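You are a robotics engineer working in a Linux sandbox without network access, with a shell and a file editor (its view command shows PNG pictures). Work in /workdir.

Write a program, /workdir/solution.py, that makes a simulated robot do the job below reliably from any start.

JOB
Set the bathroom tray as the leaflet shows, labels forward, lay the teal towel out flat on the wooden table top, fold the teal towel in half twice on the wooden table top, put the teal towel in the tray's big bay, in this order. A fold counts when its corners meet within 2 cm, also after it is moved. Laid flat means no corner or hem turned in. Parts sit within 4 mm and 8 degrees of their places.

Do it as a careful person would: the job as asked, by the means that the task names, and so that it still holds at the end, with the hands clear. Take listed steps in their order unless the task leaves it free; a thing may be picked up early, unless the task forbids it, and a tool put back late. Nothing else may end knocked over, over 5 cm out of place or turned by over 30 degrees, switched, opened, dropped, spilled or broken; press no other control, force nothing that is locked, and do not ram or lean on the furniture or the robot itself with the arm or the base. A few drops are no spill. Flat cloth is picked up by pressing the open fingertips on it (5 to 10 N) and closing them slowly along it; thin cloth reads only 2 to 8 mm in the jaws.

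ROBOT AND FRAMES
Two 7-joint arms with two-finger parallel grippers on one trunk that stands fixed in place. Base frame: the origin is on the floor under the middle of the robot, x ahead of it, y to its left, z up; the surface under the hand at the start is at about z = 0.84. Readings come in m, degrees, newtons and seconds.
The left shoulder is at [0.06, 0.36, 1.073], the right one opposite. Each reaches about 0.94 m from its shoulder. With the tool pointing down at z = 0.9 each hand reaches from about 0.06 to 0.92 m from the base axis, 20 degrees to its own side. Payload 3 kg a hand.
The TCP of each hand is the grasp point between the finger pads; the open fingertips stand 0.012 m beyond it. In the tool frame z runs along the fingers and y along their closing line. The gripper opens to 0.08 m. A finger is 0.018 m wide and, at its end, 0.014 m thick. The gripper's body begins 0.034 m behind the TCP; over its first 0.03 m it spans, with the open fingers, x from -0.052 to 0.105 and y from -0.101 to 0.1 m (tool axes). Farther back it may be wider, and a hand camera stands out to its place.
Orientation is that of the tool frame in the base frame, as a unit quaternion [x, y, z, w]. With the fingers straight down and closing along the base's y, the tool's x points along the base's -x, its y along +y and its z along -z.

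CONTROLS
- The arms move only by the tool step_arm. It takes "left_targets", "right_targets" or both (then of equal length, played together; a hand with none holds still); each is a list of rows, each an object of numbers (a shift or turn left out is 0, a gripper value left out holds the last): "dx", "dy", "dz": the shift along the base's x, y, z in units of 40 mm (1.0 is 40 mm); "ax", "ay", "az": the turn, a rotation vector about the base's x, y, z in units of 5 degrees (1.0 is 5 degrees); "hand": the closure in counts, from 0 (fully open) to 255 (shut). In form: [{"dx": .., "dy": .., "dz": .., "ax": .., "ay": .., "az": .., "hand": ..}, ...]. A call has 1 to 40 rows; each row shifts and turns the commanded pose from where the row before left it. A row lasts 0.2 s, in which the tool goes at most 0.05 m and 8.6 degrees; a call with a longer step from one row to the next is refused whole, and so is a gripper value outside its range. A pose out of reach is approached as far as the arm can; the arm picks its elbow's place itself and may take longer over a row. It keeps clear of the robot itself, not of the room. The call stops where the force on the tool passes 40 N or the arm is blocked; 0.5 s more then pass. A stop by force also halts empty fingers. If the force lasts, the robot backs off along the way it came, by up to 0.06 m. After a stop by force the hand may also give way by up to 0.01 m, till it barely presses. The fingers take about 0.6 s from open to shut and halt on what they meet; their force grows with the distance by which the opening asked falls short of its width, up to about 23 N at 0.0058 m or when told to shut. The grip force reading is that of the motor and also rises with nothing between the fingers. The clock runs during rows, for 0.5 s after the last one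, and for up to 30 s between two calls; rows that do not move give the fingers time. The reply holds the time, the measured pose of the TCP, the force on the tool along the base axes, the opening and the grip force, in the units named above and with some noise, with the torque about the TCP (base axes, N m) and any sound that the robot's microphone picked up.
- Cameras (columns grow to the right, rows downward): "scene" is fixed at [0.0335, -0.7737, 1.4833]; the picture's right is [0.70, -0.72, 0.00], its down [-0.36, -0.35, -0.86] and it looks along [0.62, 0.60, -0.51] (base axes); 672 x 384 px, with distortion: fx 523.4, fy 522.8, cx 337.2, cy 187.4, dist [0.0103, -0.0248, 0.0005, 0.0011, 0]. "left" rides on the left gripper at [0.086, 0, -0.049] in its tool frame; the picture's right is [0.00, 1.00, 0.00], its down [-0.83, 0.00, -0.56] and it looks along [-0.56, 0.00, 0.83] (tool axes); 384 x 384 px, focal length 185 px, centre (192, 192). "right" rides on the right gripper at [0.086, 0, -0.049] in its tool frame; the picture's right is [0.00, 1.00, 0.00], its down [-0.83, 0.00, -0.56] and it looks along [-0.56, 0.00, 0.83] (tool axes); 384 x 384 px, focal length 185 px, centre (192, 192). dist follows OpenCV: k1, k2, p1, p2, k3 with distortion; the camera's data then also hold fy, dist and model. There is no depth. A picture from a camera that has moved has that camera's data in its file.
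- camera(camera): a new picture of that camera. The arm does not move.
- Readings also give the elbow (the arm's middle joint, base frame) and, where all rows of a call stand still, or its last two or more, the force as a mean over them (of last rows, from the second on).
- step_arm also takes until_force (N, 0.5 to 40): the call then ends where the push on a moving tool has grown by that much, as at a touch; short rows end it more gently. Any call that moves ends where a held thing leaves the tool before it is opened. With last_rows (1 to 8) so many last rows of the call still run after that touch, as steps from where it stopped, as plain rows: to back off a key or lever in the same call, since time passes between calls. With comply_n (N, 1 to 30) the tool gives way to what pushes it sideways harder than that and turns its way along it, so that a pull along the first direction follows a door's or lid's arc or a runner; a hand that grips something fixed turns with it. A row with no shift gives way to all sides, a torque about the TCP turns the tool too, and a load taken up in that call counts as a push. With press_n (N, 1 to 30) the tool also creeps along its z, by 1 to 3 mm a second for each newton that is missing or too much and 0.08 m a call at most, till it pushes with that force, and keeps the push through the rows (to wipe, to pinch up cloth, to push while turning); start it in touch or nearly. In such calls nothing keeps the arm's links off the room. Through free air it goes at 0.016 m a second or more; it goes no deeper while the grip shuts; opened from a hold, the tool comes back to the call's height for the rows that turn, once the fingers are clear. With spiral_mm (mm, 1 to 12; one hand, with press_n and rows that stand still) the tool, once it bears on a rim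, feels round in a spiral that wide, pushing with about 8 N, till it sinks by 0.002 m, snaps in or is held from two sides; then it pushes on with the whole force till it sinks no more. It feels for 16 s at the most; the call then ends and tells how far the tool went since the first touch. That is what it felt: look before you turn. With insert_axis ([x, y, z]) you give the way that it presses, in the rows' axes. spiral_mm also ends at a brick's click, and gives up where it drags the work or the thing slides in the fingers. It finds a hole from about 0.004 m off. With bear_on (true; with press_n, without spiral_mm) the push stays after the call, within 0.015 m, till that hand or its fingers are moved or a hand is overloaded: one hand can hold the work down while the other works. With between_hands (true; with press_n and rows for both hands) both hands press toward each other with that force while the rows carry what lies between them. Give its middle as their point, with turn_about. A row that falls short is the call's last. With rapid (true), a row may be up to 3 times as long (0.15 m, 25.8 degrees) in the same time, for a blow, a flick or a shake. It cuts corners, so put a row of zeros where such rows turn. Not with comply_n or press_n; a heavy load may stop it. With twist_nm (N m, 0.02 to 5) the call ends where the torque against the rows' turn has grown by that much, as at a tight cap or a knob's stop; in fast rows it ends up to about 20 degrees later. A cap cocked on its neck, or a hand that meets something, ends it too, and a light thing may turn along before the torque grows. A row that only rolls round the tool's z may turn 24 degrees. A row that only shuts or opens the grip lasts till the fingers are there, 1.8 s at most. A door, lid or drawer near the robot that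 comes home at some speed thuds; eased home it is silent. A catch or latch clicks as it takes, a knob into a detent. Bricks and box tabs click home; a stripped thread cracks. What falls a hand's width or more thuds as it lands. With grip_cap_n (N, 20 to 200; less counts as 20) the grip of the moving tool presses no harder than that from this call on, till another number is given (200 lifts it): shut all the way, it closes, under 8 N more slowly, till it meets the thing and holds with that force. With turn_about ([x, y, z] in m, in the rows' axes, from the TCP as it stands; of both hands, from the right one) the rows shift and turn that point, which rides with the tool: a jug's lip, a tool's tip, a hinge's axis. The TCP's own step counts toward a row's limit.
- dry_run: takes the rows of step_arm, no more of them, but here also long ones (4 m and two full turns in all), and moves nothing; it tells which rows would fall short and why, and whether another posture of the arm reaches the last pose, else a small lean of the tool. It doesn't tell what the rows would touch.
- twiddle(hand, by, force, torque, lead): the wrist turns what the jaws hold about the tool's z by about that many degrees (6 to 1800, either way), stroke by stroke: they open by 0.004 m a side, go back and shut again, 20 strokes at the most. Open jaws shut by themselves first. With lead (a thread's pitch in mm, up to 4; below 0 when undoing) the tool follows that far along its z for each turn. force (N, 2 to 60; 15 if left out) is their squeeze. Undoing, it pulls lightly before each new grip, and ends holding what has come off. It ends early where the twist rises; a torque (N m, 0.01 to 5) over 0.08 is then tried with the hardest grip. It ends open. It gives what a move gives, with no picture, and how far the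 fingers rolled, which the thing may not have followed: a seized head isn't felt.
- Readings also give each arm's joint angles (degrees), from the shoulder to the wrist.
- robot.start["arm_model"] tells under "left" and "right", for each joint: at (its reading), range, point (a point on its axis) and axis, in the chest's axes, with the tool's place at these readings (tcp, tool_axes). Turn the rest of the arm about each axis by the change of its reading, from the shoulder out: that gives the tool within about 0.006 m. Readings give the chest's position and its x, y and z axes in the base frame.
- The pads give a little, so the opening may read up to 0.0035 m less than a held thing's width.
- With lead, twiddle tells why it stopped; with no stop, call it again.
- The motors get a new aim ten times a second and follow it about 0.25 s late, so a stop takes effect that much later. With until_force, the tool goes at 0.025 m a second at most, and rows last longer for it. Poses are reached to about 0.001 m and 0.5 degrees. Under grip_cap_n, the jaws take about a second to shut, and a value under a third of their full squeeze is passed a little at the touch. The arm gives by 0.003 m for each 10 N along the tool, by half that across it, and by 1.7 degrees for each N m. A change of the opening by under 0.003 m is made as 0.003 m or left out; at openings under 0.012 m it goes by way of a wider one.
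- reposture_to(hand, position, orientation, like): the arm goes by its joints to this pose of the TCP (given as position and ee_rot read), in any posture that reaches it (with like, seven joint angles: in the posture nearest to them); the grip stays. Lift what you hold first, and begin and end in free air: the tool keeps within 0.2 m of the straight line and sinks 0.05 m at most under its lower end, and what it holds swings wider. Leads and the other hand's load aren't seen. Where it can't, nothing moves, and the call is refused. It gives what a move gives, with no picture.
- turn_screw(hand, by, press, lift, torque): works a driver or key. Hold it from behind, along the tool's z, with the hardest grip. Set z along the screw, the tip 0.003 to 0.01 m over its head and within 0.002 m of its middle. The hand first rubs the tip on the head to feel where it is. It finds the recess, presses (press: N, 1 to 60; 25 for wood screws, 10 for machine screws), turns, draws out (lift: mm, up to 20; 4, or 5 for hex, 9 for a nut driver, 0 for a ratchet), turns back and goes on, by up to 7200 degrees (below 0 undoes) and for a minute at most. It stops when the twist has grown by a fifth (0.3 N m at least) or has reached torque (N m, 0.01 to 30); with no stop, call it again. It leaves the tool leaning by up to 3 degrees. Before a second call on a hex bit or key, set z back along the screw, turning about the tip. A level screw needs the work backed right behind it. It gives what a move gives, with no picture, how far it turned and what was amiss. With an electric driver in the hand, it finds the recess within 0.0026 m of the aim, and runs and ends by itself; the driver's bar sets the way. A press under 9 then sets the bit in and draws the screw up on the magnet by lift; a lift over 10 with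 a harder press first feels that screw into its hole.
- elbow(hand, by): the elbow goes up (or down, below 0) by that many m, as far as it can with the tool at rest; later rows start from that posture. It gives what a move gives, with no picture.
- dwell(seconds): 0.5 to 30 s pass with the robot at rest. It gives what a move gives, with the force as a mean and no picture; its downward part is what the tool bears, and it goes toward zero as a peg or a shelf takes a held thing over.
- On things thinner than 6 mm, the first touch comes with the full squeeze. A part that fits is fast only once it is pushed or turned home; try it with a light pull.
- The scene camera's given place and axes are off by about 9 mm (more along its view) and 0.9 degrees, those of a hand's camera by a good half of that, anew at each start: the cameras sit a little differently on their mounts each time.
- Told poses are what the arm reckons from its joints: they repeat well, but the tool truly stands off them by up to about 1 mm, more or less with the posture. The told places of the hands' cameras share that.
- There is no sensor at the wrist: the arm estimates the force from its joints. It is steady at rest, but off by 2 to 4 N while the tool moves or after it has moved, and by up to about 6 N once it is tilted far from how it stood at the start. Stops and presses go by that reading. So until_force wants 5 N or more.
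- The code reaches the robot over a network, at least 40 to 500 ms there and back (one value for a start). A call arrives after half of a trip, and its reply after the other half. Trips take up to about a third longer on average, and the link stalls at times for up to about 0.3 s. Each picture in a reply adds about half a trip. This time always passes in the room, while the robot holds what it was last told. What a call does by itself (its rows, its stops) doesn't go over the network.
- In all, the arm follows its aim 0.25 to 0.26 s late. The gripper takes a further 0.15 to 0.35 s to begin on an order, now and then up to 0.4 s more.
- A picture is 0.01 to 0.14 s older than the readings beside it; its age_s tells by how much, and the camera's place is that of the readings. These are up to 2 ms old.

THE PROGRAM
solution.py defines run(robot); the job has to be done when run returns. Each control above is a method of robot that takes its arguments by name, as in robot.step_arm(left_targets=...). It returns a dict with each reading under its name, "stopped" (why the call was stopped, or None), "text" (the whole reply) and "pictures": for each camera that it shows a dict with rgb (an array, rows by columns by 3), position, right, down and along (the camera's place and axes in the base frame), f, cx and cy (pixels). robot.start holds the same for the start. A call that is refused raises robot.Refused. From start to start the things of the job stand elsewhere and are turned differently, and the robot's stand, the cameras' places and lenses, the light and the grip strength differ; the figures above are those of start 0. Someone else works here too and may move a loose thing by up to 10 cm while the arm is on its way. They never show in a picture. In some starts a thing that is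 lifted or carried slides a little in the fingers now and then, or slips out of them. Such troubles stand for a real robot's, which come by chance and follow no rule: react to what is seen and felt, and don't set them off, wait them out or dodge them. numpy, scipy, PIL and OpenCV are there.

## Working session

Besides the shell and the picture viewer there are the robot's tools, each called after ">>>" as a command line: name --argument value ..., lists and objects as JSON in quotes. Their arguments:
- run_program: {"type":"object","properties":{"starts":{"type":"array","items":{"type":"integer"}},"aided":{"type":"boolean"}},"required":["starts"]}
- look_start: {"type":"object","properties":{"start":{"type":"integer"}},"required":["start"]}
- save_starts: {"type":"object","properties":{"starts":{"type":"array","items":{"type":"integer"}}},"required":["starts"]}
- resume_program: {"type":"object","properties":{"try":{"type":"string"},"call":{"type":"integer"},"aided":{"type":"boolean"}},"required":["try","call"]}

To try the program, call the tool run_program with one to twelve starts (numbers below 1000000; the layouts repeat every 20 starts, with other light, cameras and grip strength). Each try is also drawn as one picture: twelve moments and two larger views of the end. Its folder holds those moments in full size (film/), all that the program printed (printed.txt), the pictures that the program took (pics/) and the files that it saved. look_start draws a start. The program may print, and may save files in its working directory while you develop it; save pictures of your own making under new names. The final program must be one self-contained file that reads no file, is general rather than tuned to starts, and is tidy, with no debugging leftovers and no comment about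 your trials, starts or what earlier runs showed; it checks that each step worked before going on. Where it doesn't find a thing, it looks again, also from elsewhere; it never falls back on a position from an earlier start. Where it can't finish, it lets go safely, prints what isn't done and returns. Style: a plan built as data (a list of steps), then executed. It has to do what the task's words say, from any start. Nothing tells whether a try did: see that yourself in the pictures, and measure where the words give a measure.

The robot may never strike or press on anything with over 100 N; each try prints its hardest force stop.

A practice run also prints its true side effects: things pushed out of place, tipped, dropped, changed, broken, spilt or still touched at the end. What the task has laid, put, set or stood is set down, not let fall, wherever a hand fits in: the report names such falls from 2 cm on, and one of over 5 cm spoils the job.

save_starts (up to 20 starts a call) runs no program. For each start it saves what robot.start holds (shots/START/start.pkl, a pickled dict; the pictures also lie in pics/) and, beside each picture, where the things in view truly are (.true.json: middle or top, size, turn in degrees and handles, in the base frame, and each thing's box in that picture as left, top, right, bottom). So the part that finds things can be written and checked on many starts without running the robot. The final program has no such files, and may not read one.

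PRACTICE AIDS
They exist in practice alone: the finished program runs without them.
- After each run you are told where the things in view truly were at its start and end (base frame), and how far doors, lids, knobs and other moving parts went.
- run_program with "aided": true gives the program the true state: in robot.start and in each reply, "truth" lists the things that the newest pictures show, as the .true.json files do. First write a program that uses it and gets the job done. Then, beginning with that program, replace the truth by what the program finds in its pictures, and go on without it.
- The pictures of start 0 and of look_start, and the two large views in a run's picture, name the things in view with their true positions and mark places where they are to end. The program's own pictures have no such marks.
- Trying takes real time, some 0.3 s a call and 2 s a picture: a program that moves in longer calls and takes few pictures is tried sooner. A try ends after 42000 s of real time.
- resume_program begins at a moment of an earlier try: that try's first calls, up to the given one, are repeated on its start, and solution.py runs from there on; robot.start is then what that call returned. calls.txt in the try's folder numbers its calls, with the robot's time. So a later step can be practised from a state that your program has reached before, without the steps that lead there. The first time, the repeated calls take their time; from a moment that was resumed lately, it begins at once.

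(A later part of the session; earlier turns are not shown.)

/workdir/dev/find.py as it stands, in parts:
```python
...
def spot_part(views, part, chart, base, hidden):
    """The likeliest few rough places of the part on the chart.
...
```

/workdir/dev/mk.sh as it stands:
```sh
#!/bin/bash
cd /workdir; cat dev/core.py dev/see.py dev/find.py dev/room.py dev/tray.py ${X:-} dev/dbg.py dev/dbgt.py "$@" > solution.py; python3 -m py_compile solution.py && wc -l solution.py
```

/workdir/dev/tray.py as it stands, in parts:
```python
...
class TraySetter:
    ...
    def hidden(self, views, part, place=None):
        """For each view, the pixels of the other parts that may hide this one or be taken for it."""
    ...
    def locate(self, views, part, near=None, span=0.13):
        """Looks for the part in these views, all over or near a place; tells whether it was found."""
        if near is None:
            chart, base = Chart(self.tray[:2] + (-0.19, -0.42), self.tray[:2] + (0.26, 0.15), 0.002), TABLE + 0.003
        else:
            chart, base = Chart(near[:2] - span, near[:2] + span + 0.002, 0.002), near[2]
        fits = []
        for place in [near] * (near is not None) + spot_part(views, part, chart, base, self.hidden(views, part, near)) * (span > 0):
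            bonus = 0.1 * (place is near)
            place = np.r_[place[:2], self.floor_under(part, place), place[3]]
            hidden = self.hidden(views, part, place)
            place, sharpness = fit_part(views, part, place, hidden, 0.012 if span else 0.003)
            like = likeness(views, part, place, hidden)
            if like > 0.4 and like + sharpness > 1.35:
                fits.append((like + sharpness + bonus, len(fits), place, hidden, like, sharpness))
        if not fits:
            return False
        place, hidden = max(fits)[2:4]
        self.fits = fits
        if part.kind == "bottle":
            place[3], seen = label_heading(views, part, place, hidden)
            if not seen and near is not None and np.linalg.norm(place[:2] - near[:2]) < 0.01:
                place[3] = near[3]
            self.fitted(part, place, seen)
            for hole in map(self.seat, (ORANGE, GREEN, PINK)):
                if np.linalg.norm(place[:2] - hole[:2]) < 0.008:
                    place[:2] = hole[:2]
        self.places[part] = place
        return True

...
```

```bash
cd /workdir; cat dev/dbg.py dev/dbgt.py dev/e13.py dev/mock.py dev/last.sh dev/multi.sh dev/show.py
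```

```text
# ---- debugging only
import time, os, pickle, traceback
_log=open('log.txt','a'); _t0=time.time(); START=int(os.getcwd().split('start')[-1].split('_')[0])
def log(*a):
    _log.write(' '.join(str(np.round(x,4).tolist()) if isinstance(x,np.ndarray) else ('%.4g'%x if isinstance(x,float) else str(x)) for x in a)+'\n'); _log.flush()
STD=('position','ee_rot','ft_force','moment','width','gripper_force','joint angles','elbow','joints allow','chest','time','mean force','stops so far')
_call=Arms.call; TR={}; NP=[0]
def _dcall(s,control,**k):
    r=_call(s,control,**k)
    for t in r.get('truth') or []: TR[t['name']]=t
    if control!='camera':
        n=[l[:210] for l in r['text'].split('\n') if l and not any(x in l.split(':')[0] for x in STD)]
        n=[l for l in n if 'changed by as much as was asked' not in l]
        if n: log('   NOTE',n)
    return r
Arms.call=_dcall
def mm(c): return '('+' '.join('%d'%round(1000*x) for x in c)+')'
def towel(a,tag):
    t=TR['teal towel']
    log(tag,'t%.0f/%.0f'%(a.now['time'],time.time()-_t0),'w',a.width('left'),a.width('right'),' '.join(mm(c) for c in t['own_corners']),t['lies_open'],t['top_z'])
    return np.array(t['own_corners'])
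def snap(a,tag,cam='scene'):
    p=a.call('camera',camera=cam)['pictures'][cam]; NP[0]+=1
    cv2.imwrite('s%02d_%s.png'%(NP[0],tag),p['rgb'][:,:,::-1]); return p
def guarded(f):
    def run(robot):
        for t in robot.start.get('truth') or []: TR[t['name']]=t
        a=Arms(robot)
        try: f(a)
        except Setback as e: log('SETBACK',e,[f.name+':%d'%f.lineno for f in traceback.extract_tb(e.__traceback__)][2:],a.pose('left'),a.pose('right')); snap(a,'fail')
        except Exception:
            log(traceback.format_exc())
            if 'm_start' in os.getcwd(): raise
    return run
NM=dict(zip(PARTS,['shampoo refill','shower gel refill','body lotion refill','tooth mug','lemon soap','china soap dish','mug cover']))
_look=Eyes.look
def _dlook(s,hand):
    a=s.arms; p=a.call('camera',camera=hand)['pictures'][hand]; NP[0]+=1
    pickle.dump(dict(p,hand=hand,tcp=np.array(a.now[hand+'_position']),axes=a.axes(hand),width=a.width(hand),truth=dict(TR),mount=s.mounts.get(hand,np.zeros(6)),caller=traceback.extract_stack()[-2].name),open('p%03d.pkl'%NP[0],'wb'))
    return View(p,a.now[hand+'_position'],a.axes(hand),a.width(hand),s.mounts.get(hand,np.zeros(6)))
Eyes.look=_dlook
def tplace(part):
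    t=TR.get(NM[part])
    if t is None: return np.full(4,np.nan)
    return np.r_[t['centre'][:2],t['centre'][2]-part.height/2,t['yaw']-90*(part.kind=='bottle')]
def terr(part,p):
    e=p-tplace(part)
    if np.isnan(e[0]): return ''
    return mm(e[:3])+(' %.0f'%wrap(e[3],360 if part.kind=='bottle' else 180) if part.kind in('bottle','bar') else '')+(' TILT%s'%TR[NM[part]]['tilt'] if TR[NM[part]].get('tilt') else '')
def wrapm(cls,name,after=None,before=None):
    f=getattr(cls,name)
    def g(s,*a,**k):
        if before: before(s,*a,**k)
        r=f(s,*a,**k)
        if after: after(s,r,*a,**k)
        return r
    setattr(cls,name,g)
wrapm(TraySetter,'locate',lambda s,r,views,part,*a: log(' p%d loc'%NP[0],part.name,terr(part,s.places[part])+' q%.2f/%.2f'%max(s.fits)[4:] if r else 'NOT FOUND'))
wrapm(TraySetter,'view_tray',lambda s,r,h: log('tray',h,s.tray,s.eyes.mounts[h]))
wrapm(TraySetter,'approach',lambda s,t,w: log('t%.0f'%s.arms.now['time'],'TRANSFER',t.hand,t.part.name,'cost %.1f'%t.cost,'yaw %.0f->%.0f lean %.0f'%(t.take.pose[3],t.put.pose[3],np.linalg.norm(t.take.pose[4:])),'to',mm(local(t.goal[:3],s.tray)[0])))
wrapm(TraySetter,'take',lambda s,r,t: log('  took w',s.arms.width(t.hand),np.round((s.arms.pose(t.hand)-t.take.pose)*[1e3,1e3,1e3,1,1,1],1)))
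wrapm(TraySetter,'follow_tray',lambda s,r,v: log('  follow',np.round((s.tray-s._t)*[1e3,1e3,1e3,1],1)),lambda s,v: setattr(s,'_t',s.tray))
TraySetter.fitted=lambda s,part,place,seen: log('   fit',terr(part,place),seen)
def _inh(s,t,v): log('  p%d inhand'%NP[0],terr(t.part,np.r_[v.tcp-[0,0,t.part.grip],t.goal[3]]),'w',s.arms.width(t.hand))
TraySetter.inhand=_inh
def _landed(s,t,put,n): log('  landed',np.round(np.array(n)*1e3,1),np.round((s.arms.pose(t.hand)-put)*[1e3,1e3,1e3,1,1,1],1),np.array(s.arms.now[t.hand+'_ft_force']),bool(s.arms.now['stopped']))
TraySetter.landed=_landed
@guarded
def run(a):
    T=TraySetter(a,Eyes(a)); a.travel({'right':REST['right']}); T.busy='left'
    T.survey()
    for part in (ORANGE,GREEN,PINK,DISH,SOAP,MUG,COVER): T.set(part)
    T.survey(); log('END t%.0f/%.0f'%(a.now['time'],time.time()-_t0),*[terr(p,T.seat(p)) for p in PARTS])
"""smoke test: python3 dev/mock.py START  (kinematics only, start pictures and truth)"""
import sys,os,pickle,json,runpy,numpy as np
from scipy.spatial.transform import Rotation as Rot
S=int(sys.argv[1]); L=S%20
class Mock:
    class Refused(Exception): pass
    def __init__(s):
        s.start=pickle.load(open(f'/workdir/shots/{L}/start.pkl','rb')); T={}
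        for c in ['scene','right','left']:
            for t in json.load(open(f'/workdir/shots/{L}/pics/000_{c}.true.json'))['things']: T[t['name']]=t
        s.start['truth']=list(T.values()); s.d={k:v for k,v in s.start.items() if k!='pictures'}; s.d['text']=''
    def step_arm(s,**k):
        n=[len(k[h+'_targets']) for h in ('left','right') if h+'_targets' in k]; assert len(set(n))==1 and 1<=n[0]<=40
        for h in ('left','right'):
            for r in k.get(h+'_targets',[]):
                d=np.array([r.get(a,0) for a in ('dx','dy','dz')])*0.04; a=np.array([r.get(a,0) for a in ('ax','ay','az')])*5; m=3 if k.get('rapid') else 1
                assert np.linalg.norm(d)<=0.05*m+1e-9 and np.linalg.norm(a)<=8.6*m,(d,a); assert 0<=r.get('hand',0)<=255
                s.d[h+'_position']=list(np.array(s.d[h+'_position'])+d); s.d[h+'_ee_rot']=list((Rot.from_rotvec(np.radians(a))*Rot.from_quat(s.d[h+'_ee_rot'])).as_quat())
                p=s.d[h+'_position']; sg=1 if h=='left' else -1; q=list(s.d[h+'_joint angles']); q[6]+=sg*a[2]-sg*np.degrees(np.arctan2(p[1]-sg*.36,p[0]-.06)-np.arctan2(p[1]-d[1]-sg*.36,p[0]-d[0]-.06)); s.d[h+'_joint angles']=q
                if not -209<q[6]<119: print('JOINT7',h,round(q[6]),np.round(p,2))
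                if 'hand' in r: s.d[h+'_width']=max(0.0045,0.08*(1-r['hand']/255))
        s.d['time']+=0.2*n[0]+0.5; return dict(s.d,pictures={})
    def camera(s,camera): return dict(pictures={camera:s.start['pictures'][camera]},truth=s.d['truth'],stopped=None,text='')
    def __getattr__(s,n): return lambda **k: dict(s.d,pictures={})
os.makedirs(f'/tmp/m_start{S}',exist_ok=True); os.chdir(f'/tmp/m_start{S}'); open('log.txt','w')
m=Mock(); runpy.run_path('/workdir/solution.py')['run'](m); print('mock ok, sim time %.0f'%m.d['time'])
#!/bin/bash
# last.sh scale cols [n-th last]
cd /workdir; date; R=$(ls -d runs/* | tail -${3:-1} | head -1); echo $R; cat $R/log.txt | cut -c1-330;  python3 dev/show.py v/a.png ${1:-0.7} ${2:-4} $R/s[0-9]*.png
#!/bin/bash
# multi.sh runprefix scale pattern...
cd /workdir; date; P=$1; SC=$2; shift; shift; F=""; N=0
for R in $(ls -dv runs/${P}_*); do echo "## $R"; [ -z "$Q" ] && cat $R/log.txt | cut -c1-260; N=0; for p in "$@"; do f=$(ls $R/s*_$p.png 2>/dev/null | head -1); F="$F ${f:-/workdir/v/none.png}"; N=$((N+1)); done; done
python3 dev/show.py v/a.png $SC ${COLS:-$N} $F
import sys,pickle,cv2,numpy as np
# show.py out scale cols files...
out=sys.argv[1]; sc=float(sys.argv[2]); cols=int(sys.argv[3]); ims=[]
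for f in sys.argv[4:]:
    im=pickle.load(open(f,'rb'))['rgb'][:,:,::-1] if f.endswith('.pkl') else cv2.imread(f)
    im=cv2.resize(im,None,fx=sc,fy=sc,interpolation=cv2.INTER_CUBIC if sc>1 else cv2.INTER_AREA)
    cv2.putText(im,f.split('/')[-1][:-4],(3,14),0,0.5,(0,0,255),1); ims.append(im)
H=max(i.shape[0] for i in ims); W=max(i.shape[1] for i in ims)
ims=[np.pad(i,((0,H-i.shape[0]),(0,W-i.shape[1]),(0,0))) for i in ims]
while len(ims)%cols: ims.append(0*ims[0])
cv2.imwrite(out,np.vstack([np.hstack(ims[i:i+cols]) for i in range(0,len(ims),cols)]))
```

```bash
cd /workdir; python3 - <<'E'
s=open('dev/tray.py').read()
s=s.replace("""        fits = []
        for place in [near] * (near is not None) + spot_part(views, part, chart, base, self.hidden(views, part, near)) * (span > 0):
""","""        fits, guesses = [], [] if near is None else [near]
        if span:
            guesses += spot_part(views, part, chart, base, self.hidden(views, part, near))
        for place in guesses:
""")
open('dev/tray.py','w').write(s)
E
dev/mk.sh dev/e13.py; time python3 dev/mock.py 0; cat /tmp/m_start0/log.txt | cut -c1-200 | head -40
```

```text
1193 solution.py
mock ok, sim time 17
tray left [0.5572, 0.0918, 0.84, -0.951] [-0.002, -0.0001, -0.0027, -0.0158, -0.0355, -0.0002]
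   fit (1 -20 0) -6 True
 p5 loc orange bottle (1 -20 0) -6 q0.53/0.96
   fit (3 -18 0) 23 False
 p5 loc green bottle (3 -18 0) 23 q0.70/0.96
   fit (1 -19 0) 0 True
 p5 loc pink bottle (1 -19 0) 0 q0.76/0.96
 p5 loc mug (2 -14 0) q0.87/0.98
 p5 loc soap (2 -15 0) -1 q0.93/1.26
 p5 loc soap dish (-2 -18 0) -2 q0.85/1.29
 p5 loc mug cover (-1 -17 0) q0.93/1.36
   fit (-82 9 0) -88 False
 p6 loc orange bottle (-82 9 0) -88 q0.87/0.79
   fit (-86 10 0) -88 False
 p7 loc orange bottle (-86 10 0) -88 q0.88/0.74
t13 TRANSFER left orange bottle cost 0.6 yaw -14->44 lean 0 to (26 99 6)
SETBACK the orange bottle is not in the fingers ['set:1115', 'g:1174', 'take:1052'] [0.5543, 0.0149, 0.938, -13.5, -0.0, 0.0] [0.34, -0.5, 1.18, 10.0, 0.0, 0.0]
real	0m16.517s
user	0m8.791s
sys	0m0.248s
```

>>> run_program --starts '[300,303,307,313]' --aided true

```text
start 300: the program ran to its end; ended at 54 s after 26 calls; force stops 1, the hardest at 40 N; side effects: none; picture: runs/021_start300/film.png
truly, at the start (base frame, m): shampoo refill middle [0.64, 0.005, 0.894], turned -60.0 degrees; shower gel refill middle [0.64, 0.12, 0.894], turned -125.0 degrees; body lotion refill middle [0.64, 0.062, 0.894], turned -70.0 degrees; tooth mug middle [0.55, 0.11, 0.887], turned -90.0 degrees; china soap dish middle [0.555, 0.018, 0.856], turned -10.0 degrees; lemon soap middle [0.467, 0.095, 0.856], turned -102.0 degrees; mug cover middle [0.465, 0.01, 0.854], turned -90.0 degrees; teal towel middle [0.561, -0.287, 0.86], its own corners [[0.641, -0.198, 0.843], [0.567, -0.272, 0.843], [0.389, -0.252, 0.843], [0.569, -0.449, 0.843]], 35% lying open; wooden table top top [0.795, -0.3, 0.84], turned -90.0 degrees; tray's big bay top [0.555, 0.064, 0.846], turned -90.0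 degrees; wooden bathroom tray middle [0.555, 0.11, 0.855], turned -90.0 degrees; stud press lever middle [0.906, 0.06, 1.162], turned to -0.0 degrees (shut 0.0, open 38.0); face towel middle [0.82, 0.38, 1.039], its own corners [[0.952, 0.313, 1.037], [0.951, 0.318, 1.042], [0.69, 0.32, 1.043], [0.691, 0.316, 1.037]], 52% lying open; laundry scale pan middle [0.82, 0.38, 1.035], slid to 0.0003 (shut 0.0, open 0.03); yellow t-shirt middle [0.518, 0.407, 0.89], its own corners (two of the hem, then the upper outer ends) [[0.51, 0.487, 0.858], [0.521, 0.415, 0.857], [0.42, 0.358, 0.857], [0.594, 0.462, 0.857]], the middle of its top edge [0.494, 0.319, 0.864], 20% lying open; stud press ram middle [0.955, 0.06, 0.986], slid to -0.0 (shut 0.0, open 0.046)
truly, at the end (base frame, m): shampoo refill middle [0.582, 0.209, 0.894], turned -85.0 degrees; shower gel refill middle [0.64, 0.12, 0.894], turned -125.0 degrees; body lotion refill middle [0.64, 0.062, 0.894], turned -70.0 degrees; tooth mug middle [0.55, 0.11, 0.887], turned -90.0 degrees; china soap dish middle [0.555, 0.018, 0.856], turned -10.0 degrees; mug cover middle [0.465, 0.01, 0.854], turned -90.0 degrees; teal towel middle [0.561, -0.287, 0.86], its own corners [[0.641, -0.198, 0.843], [0.567, -0.272, 0.843], [0.389, -0.252, 0.843], [0.569, -0.449, 0.843]], 35% lying open; wooden table top top [0.795, -0.3, 0.84], turned -90.0 degrees; tray's big bay top [0.555, 0.064, 0.846], turned -90.0 degrees; wooden bathroom tray middle [0.555, 0.11, 0.855], turned -90.0 degrees; yellow t-shirt middle [0.518, 0.407, 0.89], its own corners (two of the hem, then the upper outer ends) [[0.51, 0.487, 0.858], [0.521, 0.415, 0.857], [0.42, 0.358, 0.857], [0.594, 0.462, 0.857]], the middle of its top edge [0.494, 0.319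, 0.864], 20% lying open; small blue tub middle [0.509, 0.411, 0.894], turned -90.0 degrees; laundry scale middle [0.816, 0.38, 0.915], turned -90.0 degrees; laundry scale pan middle [0.82, 0.38, 1.035], slid to 0.0003 (shut 0.0, open 0.03); face towel middle [0.82, 0.38, 1.039], its own corners [[0.952, 0.313, 1.037], [0.951, 0.318, 1.042], [0.69, 0.32, 1.043], [0.691, 0.316, 1.037]], 52% lying open; small cream tub middle [0.522, 0.601, 0.902], turned -90.0 degrees
truly, parts that move: stud press lever turns from 0 (shut) to 38 (open) degrees: -0 at the start, -0 to -0 on the way, -0 at the end; laundry scale pan slides from 0 (shut) to 30 (open) mm: 0.3 at the start, 0.3 to 0.3 on the way, 0.3 at the end; stud press ram slides from 0 (shut) to 46 (open) mm: -0 at the start, -0 to -0 on the way, -0 at the end

start 303: the program ran to its end; ended at 133 s after 76 calls; force stops 0; side effects: none; picture: runs/021_start303/film.png
truly, at the start (base frame, m): shampoo refill middle [0.532, -0.163, 0.888], turned 2.0 degrees; shower gel refill middle [0.561, 0.02, 0.894], turned 81.0 degrees; body lotion refill middle [0.59, -0.038, 0.894], turned -70.0 degrees; tooth mug middle [0.5, 0.01, 0.887], turned -90.0 degrees; china soap dish middle [0.505, -0.082, 0.856], turned -10.0 degrees; lemon soap middle [0.417, -0.005, 0.856], turned -102.0 degrees; mug cover middle [0.401, -0.095, 0.854], turned 75.0 degrees; teal towel middle [0.511, -0.387, 0.86], its own corners [[0.591, -0.298, 0.843], [0.517, -0.372, 0.843], [0.339, -0.352, 0.843], [0.519, -0.549, 0.843]], 35% lying open; wooden table top top [0.745, -0.4, 0.84], turned -90.0 degrees; tray's big bay top [0.505, -0.036, 0.846], turned -90.0 degrees; wooden bathroom tray middle [0.505,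 0.01, 0.855], turned -90.0 degrees; stud press lever middle [0.856, -0.04, 1.162], turned to -0.0 degrees (shut 0.0, open 38.0); face towel middle [0.77, 0.28, 1.039], its own corners [[0.902, 0.214, 1.037], [0.901, 0.219, 1.042], [0.64, 0.22, 1.043], [0.641, 0.216, 1.037]], 52% lying open; laundry scale pan middle [0.77, 0.28, 1.035], slid to 0.0003 (shut 0.0, open 0.03); press stud middle [0.78, -0.025, 0.842], turned 90.0 degrees; press stud middle [0.78, -0.06, 0.842], turned 90.0 degrees
truly, at the end (base frame, m): shampoo refill middle [0.615, 0.108, 0.894], turned -103.0 degrees; shower gel refill middle [0.561, 0.02, 0.894], turned 81.0 degrees; body lotion refill middle [0.59, -0.038, 0.894], turned -70.0 degrees; tooth mug middle [0.566, -0.182, 0.881], turned -90.0 degrees; china soap dish middle [0.505, -0.082, 0.856], turned -10.0 degrees; lemon soap middle [0.417, -0.005, 0.856], turned -102.0 degrees; mug cover middle [0.401, -0.095, 0.854], turned 74.0 degrees; teal towel middle [0.511, -0.387, 0.86], its own corners [[0.591, -0.298, 0.843], [0.517, -0.372, 0.843], [0.339, -0.352, 0.843], [0.519, -0.549, 0.843]], 35% lying open; wooden table top top [0.745, -0.4, 0.84], turned -90.0 degrees; tray's big bay top [0.505, -0.036, 0.846], turned -90.0 degrees; wooden bathroom tray middle [0.505, 0.01, 0.855], turned -90.0 degrees; laundry scale middle [0.766, 0.28, 0.915], turned -90.0 degrees; laundry scale pan middle [0.77, 0.28, 1.035], slid to 0.0002 (shut 0.0, open 0.03); face towel middle [0.77, 0.28, 1.039], its own corners [[0.902, 0.214, 1.037], [0.901, 0.219, 1.042], [0.64, 0.22, 1.043], [0.641, 0.216, 1.037]], 52% lying open; press stud middle [0.78, -0.025, 0.842], turned 90.0 degrees; yellow t-shirt middle [0.468, 0.307, 0.89], its own corners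 (two of the hem, then the upper outer ends) [[0.46, 0.387, 0.858], [0.471, 0.316, 0.857], [0.37, 0.258, 0.857], [0.544, 0.362, 0.857]], the middle of its top edge [0.444, 0.22, 0.864], 20% lying open
truly, parts that move: stud press lever turns from 0 (shut) to 38 (open) degrees: -0 at the start, -0 to -0 on the way, -0 at the end; laundry scale pan slides from 0 (shut) to 30 (open) mm: 0.3 at the start, 0.2 to 0.3 on the way, 0.2 at the end; stud press ram slides from 0 (shut) to 46 (open) mm: -0 at the start, -0 to -0 on the way, -0 at the end

start 307: the program ran to its end; ended at 200 s after 137 calls; force stops 0; side effects: bath dish is still touched; picture: runs/021_start307/film.png
truly, at the start (base frame, m): shampoo refill middle [0.629, -0.134, 0.894], turned -60.0 degrees; shower gel refill middle [0.645, -0.051, 0.894], turned 66.0 degrees; body lotion refill middle [0.516, -0.208, 0.888], turned -154.0 degrees; tooth mug middle [0.55, -0.04, 0.887], turned -90.0 degrees; china soap dish middle [0.555, -0.132, 0.856], turned -10.0 degrees; lemon soap middle [0.467, -0.055, 0.856], turned -102.0 degrees; mug cover middle [0.465, -0.14, 0.854], turned -90.0 degrees; teal towel middle [0.561, -0.437, 0.86], its own corners [[0.641, -0.348, 0.843], [0.567, -0.422, 0.843], [0.389, -0.402, 0.843], [0.569, -0.599, 0.843]], 35% lying open; wooden table top top [0.795, -0.45, 0.84], turned -90.0 degrees; tray's big bay top [0.555, -0.086, 0.846], turned -90.0 degrees; wooden bathroom tray middle [0.555, -0.04, 0.855], turned -90.0 degrees; yellow t-shirt middle [0.518, 0.257, 0.89], its own corners (two of the hem, then the upper outer ends) [[0.51, 0.337, 0.858], [0.521, 0.266, 0.857], [0.42, 0.208, 0.857], [0.594, 0.312, 0.857]], the middle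 of its top edge [0.494, 0.17, 0.864], 20% lying open; small blue tub middle [0.509, 0.261, 0.894], turned -90.0 degrees; stud press lever middle [0.906, -0.09, 1.162], turned to -0.0 degrees (shut 0.0, open 38.0); face towel middle [0.82, 0.23, 1.039], its own corners [[0.952, 0.164, 1.037], [0.951, 0.169, 1.042], [0.69, 0.17, 1.043], [0.691, 0.166, 1.037]], 52% lying open; laundry scale pan middle [0.82, 0.23, 1.035], slid to 0.0003 (shut 0.0, open 0.03)
truly, at the end (base frame, m): shampoo refill middle [0.665, 0.058, 0.894], turned -86.0 degrees; shower gel refill middle [0.622, 0.059, 0.894], turned -89.0 degrees; body lotion refill middle [0.582, 0.059, 0.894], turned -91.0 degrees; tooth mug middle [0.645, -0.03, 0.887], turned -90.0 degrees; china soap dish middle [0.45, 0.06, 0.872], turned 90.0 degrees; lemon soap middle [0.45, 0.059, 0.883], turned -90.0 degrees; mug cover middle [0.465, -0.14, 0.854], turned -90.0 degrees; teal towel middle [0.561, -0.437, 0.86], its own corners [[0.641, -0.348, 0.843], [0.567, -0.422, 0.843], [0.389, -0.402, 0.843], [0.569, -0.599, 0.843]], 35% lying open; wooden table top top [0.795, -0.45, 0.84], turned -90.0 degrees; tray's big bay top [0.555, -0.086, 0.846], turned -90.0 degrees; wooden bathroom tray middle [0.555, -0.04, 0.855], turned -90.0 degrees; yellow t-shirt middle [0.518, 0.257, 0.89], its own corners (two of the hem, then the upper outer ends) [[0.51, 0.337, 0.858], [0.521, 0.266, 0.857], [0.42, 0.208, 0.857], [0.594, 0.312, 0.857]], the middle of its top edge [0.494, 0.17, 0.864], 20% lying open; small blue tub middle [0.509, 0.261, 0.894], turned -90.0 degrees; small cream tub middle [0.522, 0.451, 0.902], turned -90.0 degrees; press stud middle [0.83, -0.075, 0.842], turned 90.0 degrees; laundry scale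 middle [0.816, 0.23, 0.915], turned -90.0 degrees
truly, parts that move: stud press lever turns from 0 (shut) to 38 (open) degrees: -0 at the start, -0 to -0 on the way, -0 at the end; laundry scale pan slides from 0 (shut) to 30 (open) mm: 0.3 at the start, 0.3 to 0.3 on the way, 0.3 at the end; stud press ram slides from 0 (shut) to 46 (open) mm: -0 at the start, -0 to -0 on the way, -0 at the end

start 313: the program ran to its end; ended at 145 s after 85 calls; force stops 1, the hardest at 40 N; side effects: bath dish is still touched; picture: runs/021_start313/film.png
truly, at the start (base frame, m): shampoo refill middle [0.556, -0.111, 0.888], turned -138.0 degrees; shower gel refill middle [0.59, 0.07, 0.894], turned -125.0 degrees; body lotion refill middle [0.59, 0.012, 0.894], turned -70.0 degrees; tooth mug middle [0.484, 0.075, 0.887], turned -172.0 degrees; china soap dish middle [0.47, -0.036, 0.856], turned 173.0 degrees; lemon soap middle [0.399, 0.001, 0.856], turned -88.0 degrees; mug cover middle [0.392, -0.146, 0.848], turned 15.0 degrees; teal towel middle [0.511, -0.337, 0.86], its own corners [[0.591, -0.248, 0.843], [0.517, -0.322, 0.843], [0.339, -0.302, 0.843], [0.519, -0.499, 0.843]], 35% lying open; wooden table top top [0.745, -0.35, 0.84], turned -90.0 degrees; tray's big bay top [0.505, 0.014, 0.846], turned -90.0 degrees; wooden bathroom tray middle [0.505, 0.06, 0.855], turned -90.0 degrees; stud press lever middle [0.856, 0.01, 1.162], turned to -0.0 degrees (shut 0.0, open 38.0); press stud middle [0.78, 0.025, 0.842], turned 90.0 degrees; press stud middle [0.78, -0.01, 0.842], turned 90.0 degrees; press stud middle [0.78, -0.045, 0.842], turned 90.0 degrees; press stud middle [0.78, -0.08, 0.842], turned 90.0 degrees
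truly, at the end (base frame, m): shampoo refill middle [0.615, 0.159, 0.894], turned -86.0 degrees; shower gel refill middle [0.572, 0.157, 0.894], turned -90.0 degrees; body lotion refill middle [0.53, 0.159, 0.894], turned -90.0 degrees; tooth mug middle [0.484, 0.075, 0.887], turned -172.0 degrees; china soap dish middle [0.469, -0.036, 0.856], turned 172.0 degrees; lemon soap middle [0.399, 0.001, 0.856], turned -88.0 degrees; mug cover middle [0.392, -0.146, 0.848], turned 15.0 degrees; teal towel middle [0.511, -0.337, 0.86], its own corners [[0.591, -0.248, 0.843], [0.517, -0.322, 0.843], [0.339, -0.302, 0.843], [0.519, -0.499, 0.843]], 35% lying open; wooden table top top [0.745, -0.35, 0.84], turned -90.0 degrees; tray's big bay top [0.505, 0.014, 0.846], turned -90.0 degrees; wooden bathroom tray middle [0.505, 0.06, 0.855], turned -90.0 degrees; press stud middle [0.78, -0.045, 0.842], turned 90.0 degrees; press stud middle [0.78, -0.01, 0.842], turned 90.0 degrees; press stud middle [0.78, -0.08, 0.842], turned 90.0 degrees; press stud middle [0.78, 0.025, 0.842], turned 90.0 degrees; yellow t-shirt middle [0.468, 0.357, 0.89], its own corners (two of the hem, then the upper outer ends) [[0.46, 0.437, 0.858], [0.471, 0.366, 0.857], [0.37, 0.308, 0.857], [0.544, 0.412, 0.857]], the middle of its top edge [0.444, 0.27, 0.864], 20% lying open
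truly, parts that move: stud press lever turns from 0 (shut) to 38 (open) degrees: -0 at the start, -0 to -0 on the way, -0 at the end; laundry scale pan slides from 0 (shut) to 30 (open) mm: 0.3 at the start, 0.3 to 0.3 on the way, 0.3 at the end; stud press ram slides from 0 (shut) to 46 (open) mm: -0 at the start, -0 to -0 on the way, -0 at the end
```

```bash
cd /workdir; for r in runs/021_*; do echo "## $r"; cat $r/log.txt | grep -v '^   fit' | cut -c1-260; done
```

```text
## runs/021_start300
tray left [0.5557, 0.1119, 0.84, 0.0159] [-0.0038, -0.002, 0.0036, -0.0032, -0.0049, -0.0035]
 p4 loc orange bottle (1 1 0) -5 q0.65/1.20
 p4 loc green bottle (1 2 0) 5 q0.76/1.34
 p4 loc pink bottle (1 2 0) 0 q0.81/1.32
 p4 loc mug (1 2 0) q0.86/1.30
 p4 loc soap (0 2 0) 0 q0.88/1.60
 p4 loc soap dish (1 2 0) 1 q0.91/1.72
 p4 loc mug cover (0 1 0) q0.96/1.93
 p5 loc orange bottle (0 1 0) -5 q0.68/1.38
t22 TRANSFER left orange bottle cost 0.8 yaw 40->15 lean 0 to (26 98 6)
  took w 0.0214 [0.2, 0.3, -0.3, 0.4, 0.0, 0.3]
  p6 inhand (1 2 -1) -5 TILT1 w 0.0214
  landed [0.0, 0.0] [0.4, -0.4, -0.1, 0.0, 0.0, -0.2] [0.9, -1.5, 5.2] False
 p7 loc orange bottle (1 2 0) -5 q0.69/1.44
 p8 loc orange bottle (1 2 0) -4 q0.57/1.26
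t46 TRANSFER left orange bottle cost 5.0 yaw 16->15 lean 45 to (110 98 6)
   NOTE ['stopped in row 3 (left hand): the force on the tool passed its limit at 40 N (the readings are from after the stop); the commanded pose is now the measured one']
SETBACK the fingers met something at the orange bottle ['set:1115', 'g:1174', 'take:1049'] [0.5524, 0.2109, 0.922, 14.5708, 40.0434, 15.2936] [0.3394, -0.5001, 1.1799, 9.9842, -0.1242, 0.1042]
## runs/021_start303
tray left [0.5073, 0.0099, 0.84, -0.1899] [-0.0007, -0.0005, 0.0069, -0.0035, -0.0059, 0.0056]
 p4 loc orange bottle (2 2 0) 4 q0.66/1.08
 p4 loc green bottle (3 1 0) -101 q0.77/1.22
 p4 loc pink bottle (2 1 0) 1 q0.85/1.27
 p4 loc mug (3 2 0) q0.60/1.37
 p4 loc soap (3 2 0) -0 q0.83/1.57
 p4 loc soap dish (3 2 0) 0 q0.85/1.62
 p4 loc mug cover (3 2 0) q0.88/1.69
 p5 loc orange bottle (3 0 0) -2 q0.71/1.29
t16 TRANSFER left orange bottle cost 1.5 yaw -225->45 lean 0 to (26 99 6)
  took w 0.0213 [-0.4, 0.1, 0.1, 0.2, 0.1, -0.3]
  p6 inhand (-1 -1 0) -1 w 0.0213
  landed [0.0, 0.0] [-0.0, -0.3, 21.7, 0.2, -0.2, 0.4] [1.1, 2.4, 0.2] True
  landed [1.0, 1.0] [1.3, 0.7, 22.1, -0.3, 0.2, -0.2] [1.5, 3.6, 0.6] True
  landed [-1.0, -1.0] [-1.7, -0.9, 0.2, 0.2, 0.2, -0.2] [-0.4, 1.7, 3.9] False
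 p7 loc orange bottle (2 -1 0) 2 q0.57/1.36
 p8 loc orange bottle NOT FOUND
tray left [0.508, 0.0102, 0.84, 0.1588] [-0.0027, -0.001, 0.005, -0.0055, 0.0009, 0.0031]
 p12 loc orange bottle (2 0 0) 8 q0.59/1.41
 p12 loc green bottle (3 1 0) -101 q0.75/1.27
 p12 loc pink bottle (3 1 0) 3 q0.83/1.23
 p12 loc mug (3 1 0) q0.62/1.41
 p12 loc soap (3 1 0) 1 q0.83/1.55
 p12 loc soap dish (3 0 0) 0 q0.87/1.59
 p12 loc mug cover (3 0 0) q0.89/1.68
t56 TRANSFER left orange bottle cost 4.0 yaw 24->15 lean 50 to (110 98 6)
  took w 0.0213 [-0.5, 0.5, 0.6, -0.1, -0.3, -0.2]
  p13 inhand (-3 -1 0) 7 TILT1 w 0.0213
  landed [0.0, 0.0] [-0.1, -0.5, 0.0, 0.6, 0.3, 0.1] [2.4, -1.1, 4.0] True
 p14 loc orange bottle (2 1 0) 4 q0.51/1.07
 p15 loc orange bottle (2 1 0) 1 q0.50/1.05
 p16 loc orange bottle (2 1 0) -3 q0.54/1.11
 p17 loc mug (2 1 0) q0.90/1.39
t88 TRANSFER left mug cost 0.2 yaw -120->-120 lean 0 to (60 -190 0)
  took w 0.053 [-0.1, -0.3, 0.5, 0.2, -0.2, 0.3]
  p18 inhand (2 2 0) w 0.053
  landed [0.0, 0.0] [-0.5, 0.2, 0.1, 0.1, -0.1, 0.2] [-0.8, 1.7, 3.8] False
 p19 loc mug (3 2 0) q0.78/1.15
 p20 loc orange bottle NOT FOUND
tray left [0.5075, 0.0102, 0.84, 0.1563] [-0.0014, -0.0009, 0.006, -0.005, -0.0026, 0.0003]
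 p24 loc orange bottle (1 1 0) 5 q0.55/1.09
 p24 loc green bottle (3 2 0) -101 q0.72/1.22
 p24 loc pink bottle (3 1 0) 2 q0.83/1.28
 p24 loc mug (3 1 0) q0.67/1.08
 p24 loc soap (3 1 0) 0 q0.82/1.54
 p24 loc soap dish (3 2 0) -0 q0.87/1.58
 p24 loc mug cover (3 1 0) q0.89/1.69
t119 TRANSFER left orange bottle cost 3.6 yaw 28->30 lean 50 to (110 98 6)
  took w 0.0216 [-0.0, -0.1, -0.4, -0.0, 0.2, 0.0]
   NOTE ['stopped in row 3 (left hand): the held thing left the tool; the commanded pose is now the measured one']
SETBACK stopped in row 3 (left hand): the held thing left the tool; the commanded pose is now the measured one ['set:1116', 'carry:1064', 'move:149', 'play:167'] [0.6139, 0.1064, 0.9676, 29.9443, 43.4297, 24.968] [0.3398, -0.5001, 1.1799, 10.0983, -0.2283, -0.
## runs/021_start307
tray left [0.5542, -0.0396, 0.84, -0.0329] [0.0042, 0.0032, 0.0026, -0.0039, 0.004, -0.0015]
 p4 loc orange bottle (-1 1 0) -1 q0.72/1.07
 p4 loc green bottle (-1 1 0) 0 q0.70/1.27
 p4 loc pink bottle (-1 1 0) 1 q0.72/1.06
 p4 loc mug (-1 1 0) q0.69/1.35
 p4 loc soap (-1 1 0) 0 q0.77/1.72
 p4 loc soap dish (-1 1 0) -0 q0.79/1.82
 p4 loc mug cover (-1 1 0) q0.85/2.09
 p5 loc orange bottle (-1 0 0) -1 q0.64/1.42
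t17 TRANSFER left orange bottle cost 0.7 yaw 14->-15 lean 0 to (26 98 6)
  took w 0.0211 [0.0, -0.2, -0.3, -0.1, -0.2, -0.3]
  p6 inhand (0 0 -1) -1 w 0.0211
  landed [0.0, 0.0] [0.2, -0.3, 0.0, -0.3, -0.2, -0.1] [-1.0, -1.1, 1.2] True
 p7 loc orange bottle (-1 0 0) -1 q0.67/1.58
 p8 loc orange bottle (-1 0 0) -4 q0.41/1.43
t36 TRANSFER left orange bottle cost 5.3 yaw 12->15 lean 45 to (110 98 6)
  took w 0.0215 [0.9, -1.1, 0.6, 0.2, 0.2, 0.1]
  p9 inhand (-4 -1 0) -3 w 0.0215
  landed [0.0, 0.0] [0.3, -0.5, -0.2, 0.1, 0.5, 0.3] [-1.1, 1.5, 4.6] False
 p10 loc orange bottle NOT FOUND
 p11 loc orange bottle (-1 1 0) 0 q0.54/1.22
 p12 loc orange bottle (-1 1 0) -2 q0.49/1.19
 p13 loc green bottle (-1 1 0) -2 q0.76/1.39
t59 TRANSFER left green bottle cost 1.2 yaw -161->45 lean 0 to (26 98 6)
  took w 0.0211 [0.1, 0.6, 0.8, -0.2, 0.2, -0.1]
  p14 inhand (0 -2 1) -1 TILT1 w 0.0211
  landed [0.0, 0.0] [-0.0, -0.4, -0.4, 0.2, -0.0, 0.1] [-1.3, -2.0, 2.6] False
 p15 loc green bottle (0 -1 0) -1 q0.57/1.62
 p16 loc green bottle (0 -1 0) -1 q0.64/1.46
t83 TRANSFER left green bottle cost 1.5 yaw 15->15 lean 25 to (68 98 6)
  took w 0.0211 [1.0, -0.3, 0.9, -0.1, 0.1, -0.2]
  p17 inhand (1 -1 1) -1 w 0.0211
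  landed [0.0, 0.0] [-0.5, -0.9, 0.0, -0.0, 0.0, 0.1] [-3.1, -0.2, 4.5] False
 p18 loc green bottle (0 0 0) -1 q0.63/1.50
 p19 loc green bottle (0 0 0) 0 q0.75/1.29
 p20 loc green bottle (0 0 0) 1 q0.68/1.06
 p21 loc pink bottle (-1 0 0) 1 q0.80/0.93
t104 TRANSFER left pink bottle cost 0.7 yaw -78->-15 lean 0 to (26 98 6)
  took w 0.0211 [-0.3, 0.5, -0.3, 0.3, 0.3, -0.1]
  p22 inhand (-2 0 -1) 2 w 0.0211
  landed [0.0, 0.0] [0.4, -0.3, 0.3, 0.1, -0.0, -0.1] [-1.6, 0.8, 4.1] False
 p23 loc pink bottle (-2 0 0) 1 q0.72/1.61
 p24 loc pink bottle (-2 0 0) -2 q0.75/1.52
 p25 loc pink bottle (-2 0 0) 3 q0.69/1.37
 p26 loc mug (-2 1 0) q0.82/1.38
t129 TRANSFER left mug cost 0.0 yaw -75->-75 lean 0 to (90 10 6)
  took w 0.0538 [0.8, -0.1, 0.3, -0.0, 0.3, -0.0]
  p27 inhand (-1 1 0) w 0.0538
  landed [0.0, 0.0] [0.5, 0.0, 0.0, -0.0, -0.3, 0.0] [-1.1, 0.9, 2.7] False
 p28 loc mug (-1 1 0) q0.80/1.33
tray right [0.5532, -0.0389, 0.84, 0.0656] [0.0035, 0.0, -0.0009, -0.0054, 0.0103, 0.0081]
 p32 loc soap dish (-3 1 0) 0 q0.80/1.58
t156 TRANSFER right soap dish cost 2.6 yaw -10->90 lean 0 to (-104 98 22)
  took w 0.0452 [0.6, 0.2, 0.4, -0.1, -0.1, 0.1]
  p33 inhand (-1 -1 0) 0 w 0.0452
  landed [0.0, 0.0] [-0.2, 0.1, 5.6, -0.1, -0.2, 0.0] [0.9, -0.3, -1.2] True
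  landed [-0.0, 1.4] [0.7, 1.4, 5.2, 0.1, -0.2, 0.4] [1.4, 0.4, -2.3] True
  landed [0.0, -1.4] [-0.0, -1.4, -0.1, 0.1, -0.1, 0.1] [-0.1, -2.1, 4.9] False
 p34 loc soap dish (-1 0 0) 0 q0.91/1.66
 p35 loc soap (-1 0 0) -1 q0.87/1.21
t178 TRANSFER right soap cost 0.8 yaw 77->90 lean 0 to (-104 98 26)
  took w 0.0293 [0.2, -0.7, 0.0, 0.1, -0.4, -0.0]
  p36 inhand (-1 0 0) 0 TILT1 w 0.0293
  landed [0.0, 0.0] [-0.0, 0.0, 7.0, 0.1, 0.0, -0.2] [0.4, -0.7, -2.4] False
 p37 loc soap (0 -7 -7) -1 q0.56/1.32
 p38 loc soap (0 10 -7) 1 q0.70/1.26
 p39 loc soap (0 -3 -7) -1 q0.76/1.20
 p40 loc soap (0 -8 -7) -1 q0.54/1.28
t196 TRANSFER right soap cost 0.0 yaw 89->90 lean 0 to (-104 98 26)
SETBACK the fingers met something at the soap ['set:1115', 'g:1174', 'take:1049'] [0.3404, 0.5, 1.1793, -9.9842, -0.0299, -0.3425] [0.4504, 0.0507, 0.8938, 89.1896, -0.0828, -0.2425]
## runs/021_start313
tray left [0.506, 0.0596, 0.84, 0.1233] [-0.0029, 0.0008, -0.0039, 0.0, -0.0025, -0.0055]
 p4 loc orange bottle (0 0 0) -3 q0.61/1.17
 p4 loc green bottle (1 1 0) 2 q0.65/1.36
 p4 loc pink bottle (1 0 0) 0 q0.71/1.24
 p4 loc mug (1 1 0) q0.51/1.37
 p4 loc soap (1 1 0) 0 q0.69/1.59
 p4 loc soap dish (1 0 0) 0 q0.77/1.65
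 p4 loc mug cover (1 0 0) q0.78/1.46
 p5 loc orange bottle (0 0 0) -3 q0.58/1.18
t18 TRANSFER left orange bottle cost 0.6 yaw -66->-15 lean 0 to (26 99 6)
  took w 0.0211 [0.3, 0.1, -0.1, -0.1, -0.1, -0.1]
  p6 inhand (0 1 -1) -4 TILT1 w 0.0211
  landed [0.0, 0.0] [0.2, 1.1, -0.2, -0.1, 0.0, 0.1] [0.5, 0.7, 1.2] True
 p7 loc orange bottle (0 -1 0) -4 q0.74/1.47
 p8 loc orange bottle (0 -1 0) -4 q0.48/1.41
t43 TRANSFER left orange bottle cost 5.6 yaw 0->0 lean 45 to (110 99 6)
  took w 0.0205 [-0.5, -0.2, 0.4, -0.1, 0.2, 0.1]
  p9 inhand (-5 0 0) -4 w 0.0205
  landed [0.0, 0.0] [-0.2, 0.2, -0.1, 0.0, 0.2, 0.2] [3.3, 0.9, 0.2] True
 p10 loc orange bottle (1 -1 0) -4 q0.46/1.43
 p11 loc orange bottle (1 -1 0) 4 q0.57/1.12
 p12 loc orange bottle (1 -1 0) -4 q0.68/1.13
 p13 loc green bottle (0 0 0) 1 q0.66/1.28
t69 TRANSFER left green bottle cost 1.7 yaw 26->60 lean 0 to (26 99 6)
  took w 0.0214 [1.2, 0.9, -0.1, -0.3, -0.1, -0.0]
  p14 inhand (0 1 0) 0 w 0.0214
  landed [0.0, 0.0] [-1.0, 0.3, 0.0, -0.1, -0.4, 0.0] [0.9, 1.9, 1.0] True
 p15 loc green bottle (2 0 0) 0 q0.59/1.30
 p16 loc green bottle (2 0 0) 0 q0.70/1.40
t90 TRANSFER left green bottle cost 1.5 yaw 14->15 lean 25 to (68 99 6)
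  took w 0.0214 [-0.7, -0.2, 0.3, 0.0, -0.1, -0.3]
  p17 inhand (2 1 0) 0 w 0.0212
  landed [0.0, 0.0] [0.1, -0.5, 0.0, -0.2, -0.1, 0.0] [0.6, 2.2, 1.0] True
 p18 loc green bottle (2 1 0) 0 q0.71/1.49
 p19 loc green bottle (2 1 0) 4 q0.68/1.18
 p20 loc green bottle (2 1 0) 0 q0.68/1.15
 p21 loc pink bottle (1 0 0) 0 q0.79/1.21
t115 TRANSFER left pink bottle cost 0.7 yaw 5->-15 lean 0 to (26 99 6)
  took w 0.0211 [0.2, 0.3, 0.6, -0.3, -0.0, 0.1]
  p22 inhand (0 1 1) 0 TILT1 w 0.0211
  landed [0.0, 0.0] [-0.3, 0.9, -0.1, -0.1, -0.2, 0.1] [2.0, 2.2, 2.0] True
 p23 loc pink bottle (2 -1 0) 0 q0.79/1.38
 p24 loc pink bottle (2 -1 0) 1 q0.82/1.32
 p25 loc pink bottle (2 -1 0) 2 q0.69/1.18
 p26 loc soap dish (0 1 0) 0 q0.76/1.54
t142 TRANSFER left soap dish cost 3.6 yaw -67->-67 lean 0 to (-46 -84 6)
   NOTE ['stopped in row 5 (left hand): the force on the tool passed its limit at 40 N (the readings are from after the stop); the commanded pose is now the measured one']
SETBACK stopped in row 5 (left hand): the force on the tool passed its limit at 40 N (the readings are from after the stop); the commanded pose is now the measured one ['set:1113', 'drag:1072', 'move:149', 'play:167'] [0.4704, -0.0361, 0.877, -66.5857, -0.1286
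```

```bash
cd /workdir; tail -8 runs/021_start300/calls.txt | cut -c1-420; ls runs/021_start300 runs/021_start300/film; tail -4 runs/021_start303/calls.txt | cut -c1-420
```

```text
19 40.5 s step_arm
20 42.3 s step_arm
21 42.8 s camera
22 45.9 s step_arm
23 46.3 s camera
24 49.0 s step_arm
25 53.4 s step_arm
26 53.8 s camera
runs/021_start300:
calls.txt
film
film.png
log.txt
p001.pkl
p002.pkl
p003.pkl
p004.pkl
p005.pkl
p006.pkl
p007.pkl
p008.pkl
pics
printed.txt
s09_fail.png
solution.py

runs/021_start300/film:
00_0s.png
01_6s.png
02_12s.png
03_22s.png
04_28s.png
05_34s.png
06_34s.png
07_41s.png
08_46s.png
09_53s.png
10_54s.png
11_54s.png
73 129.7 s step_arm
74 131.5 s step_arm
75 132.7 s step_arm
76 132.8 s camera
```

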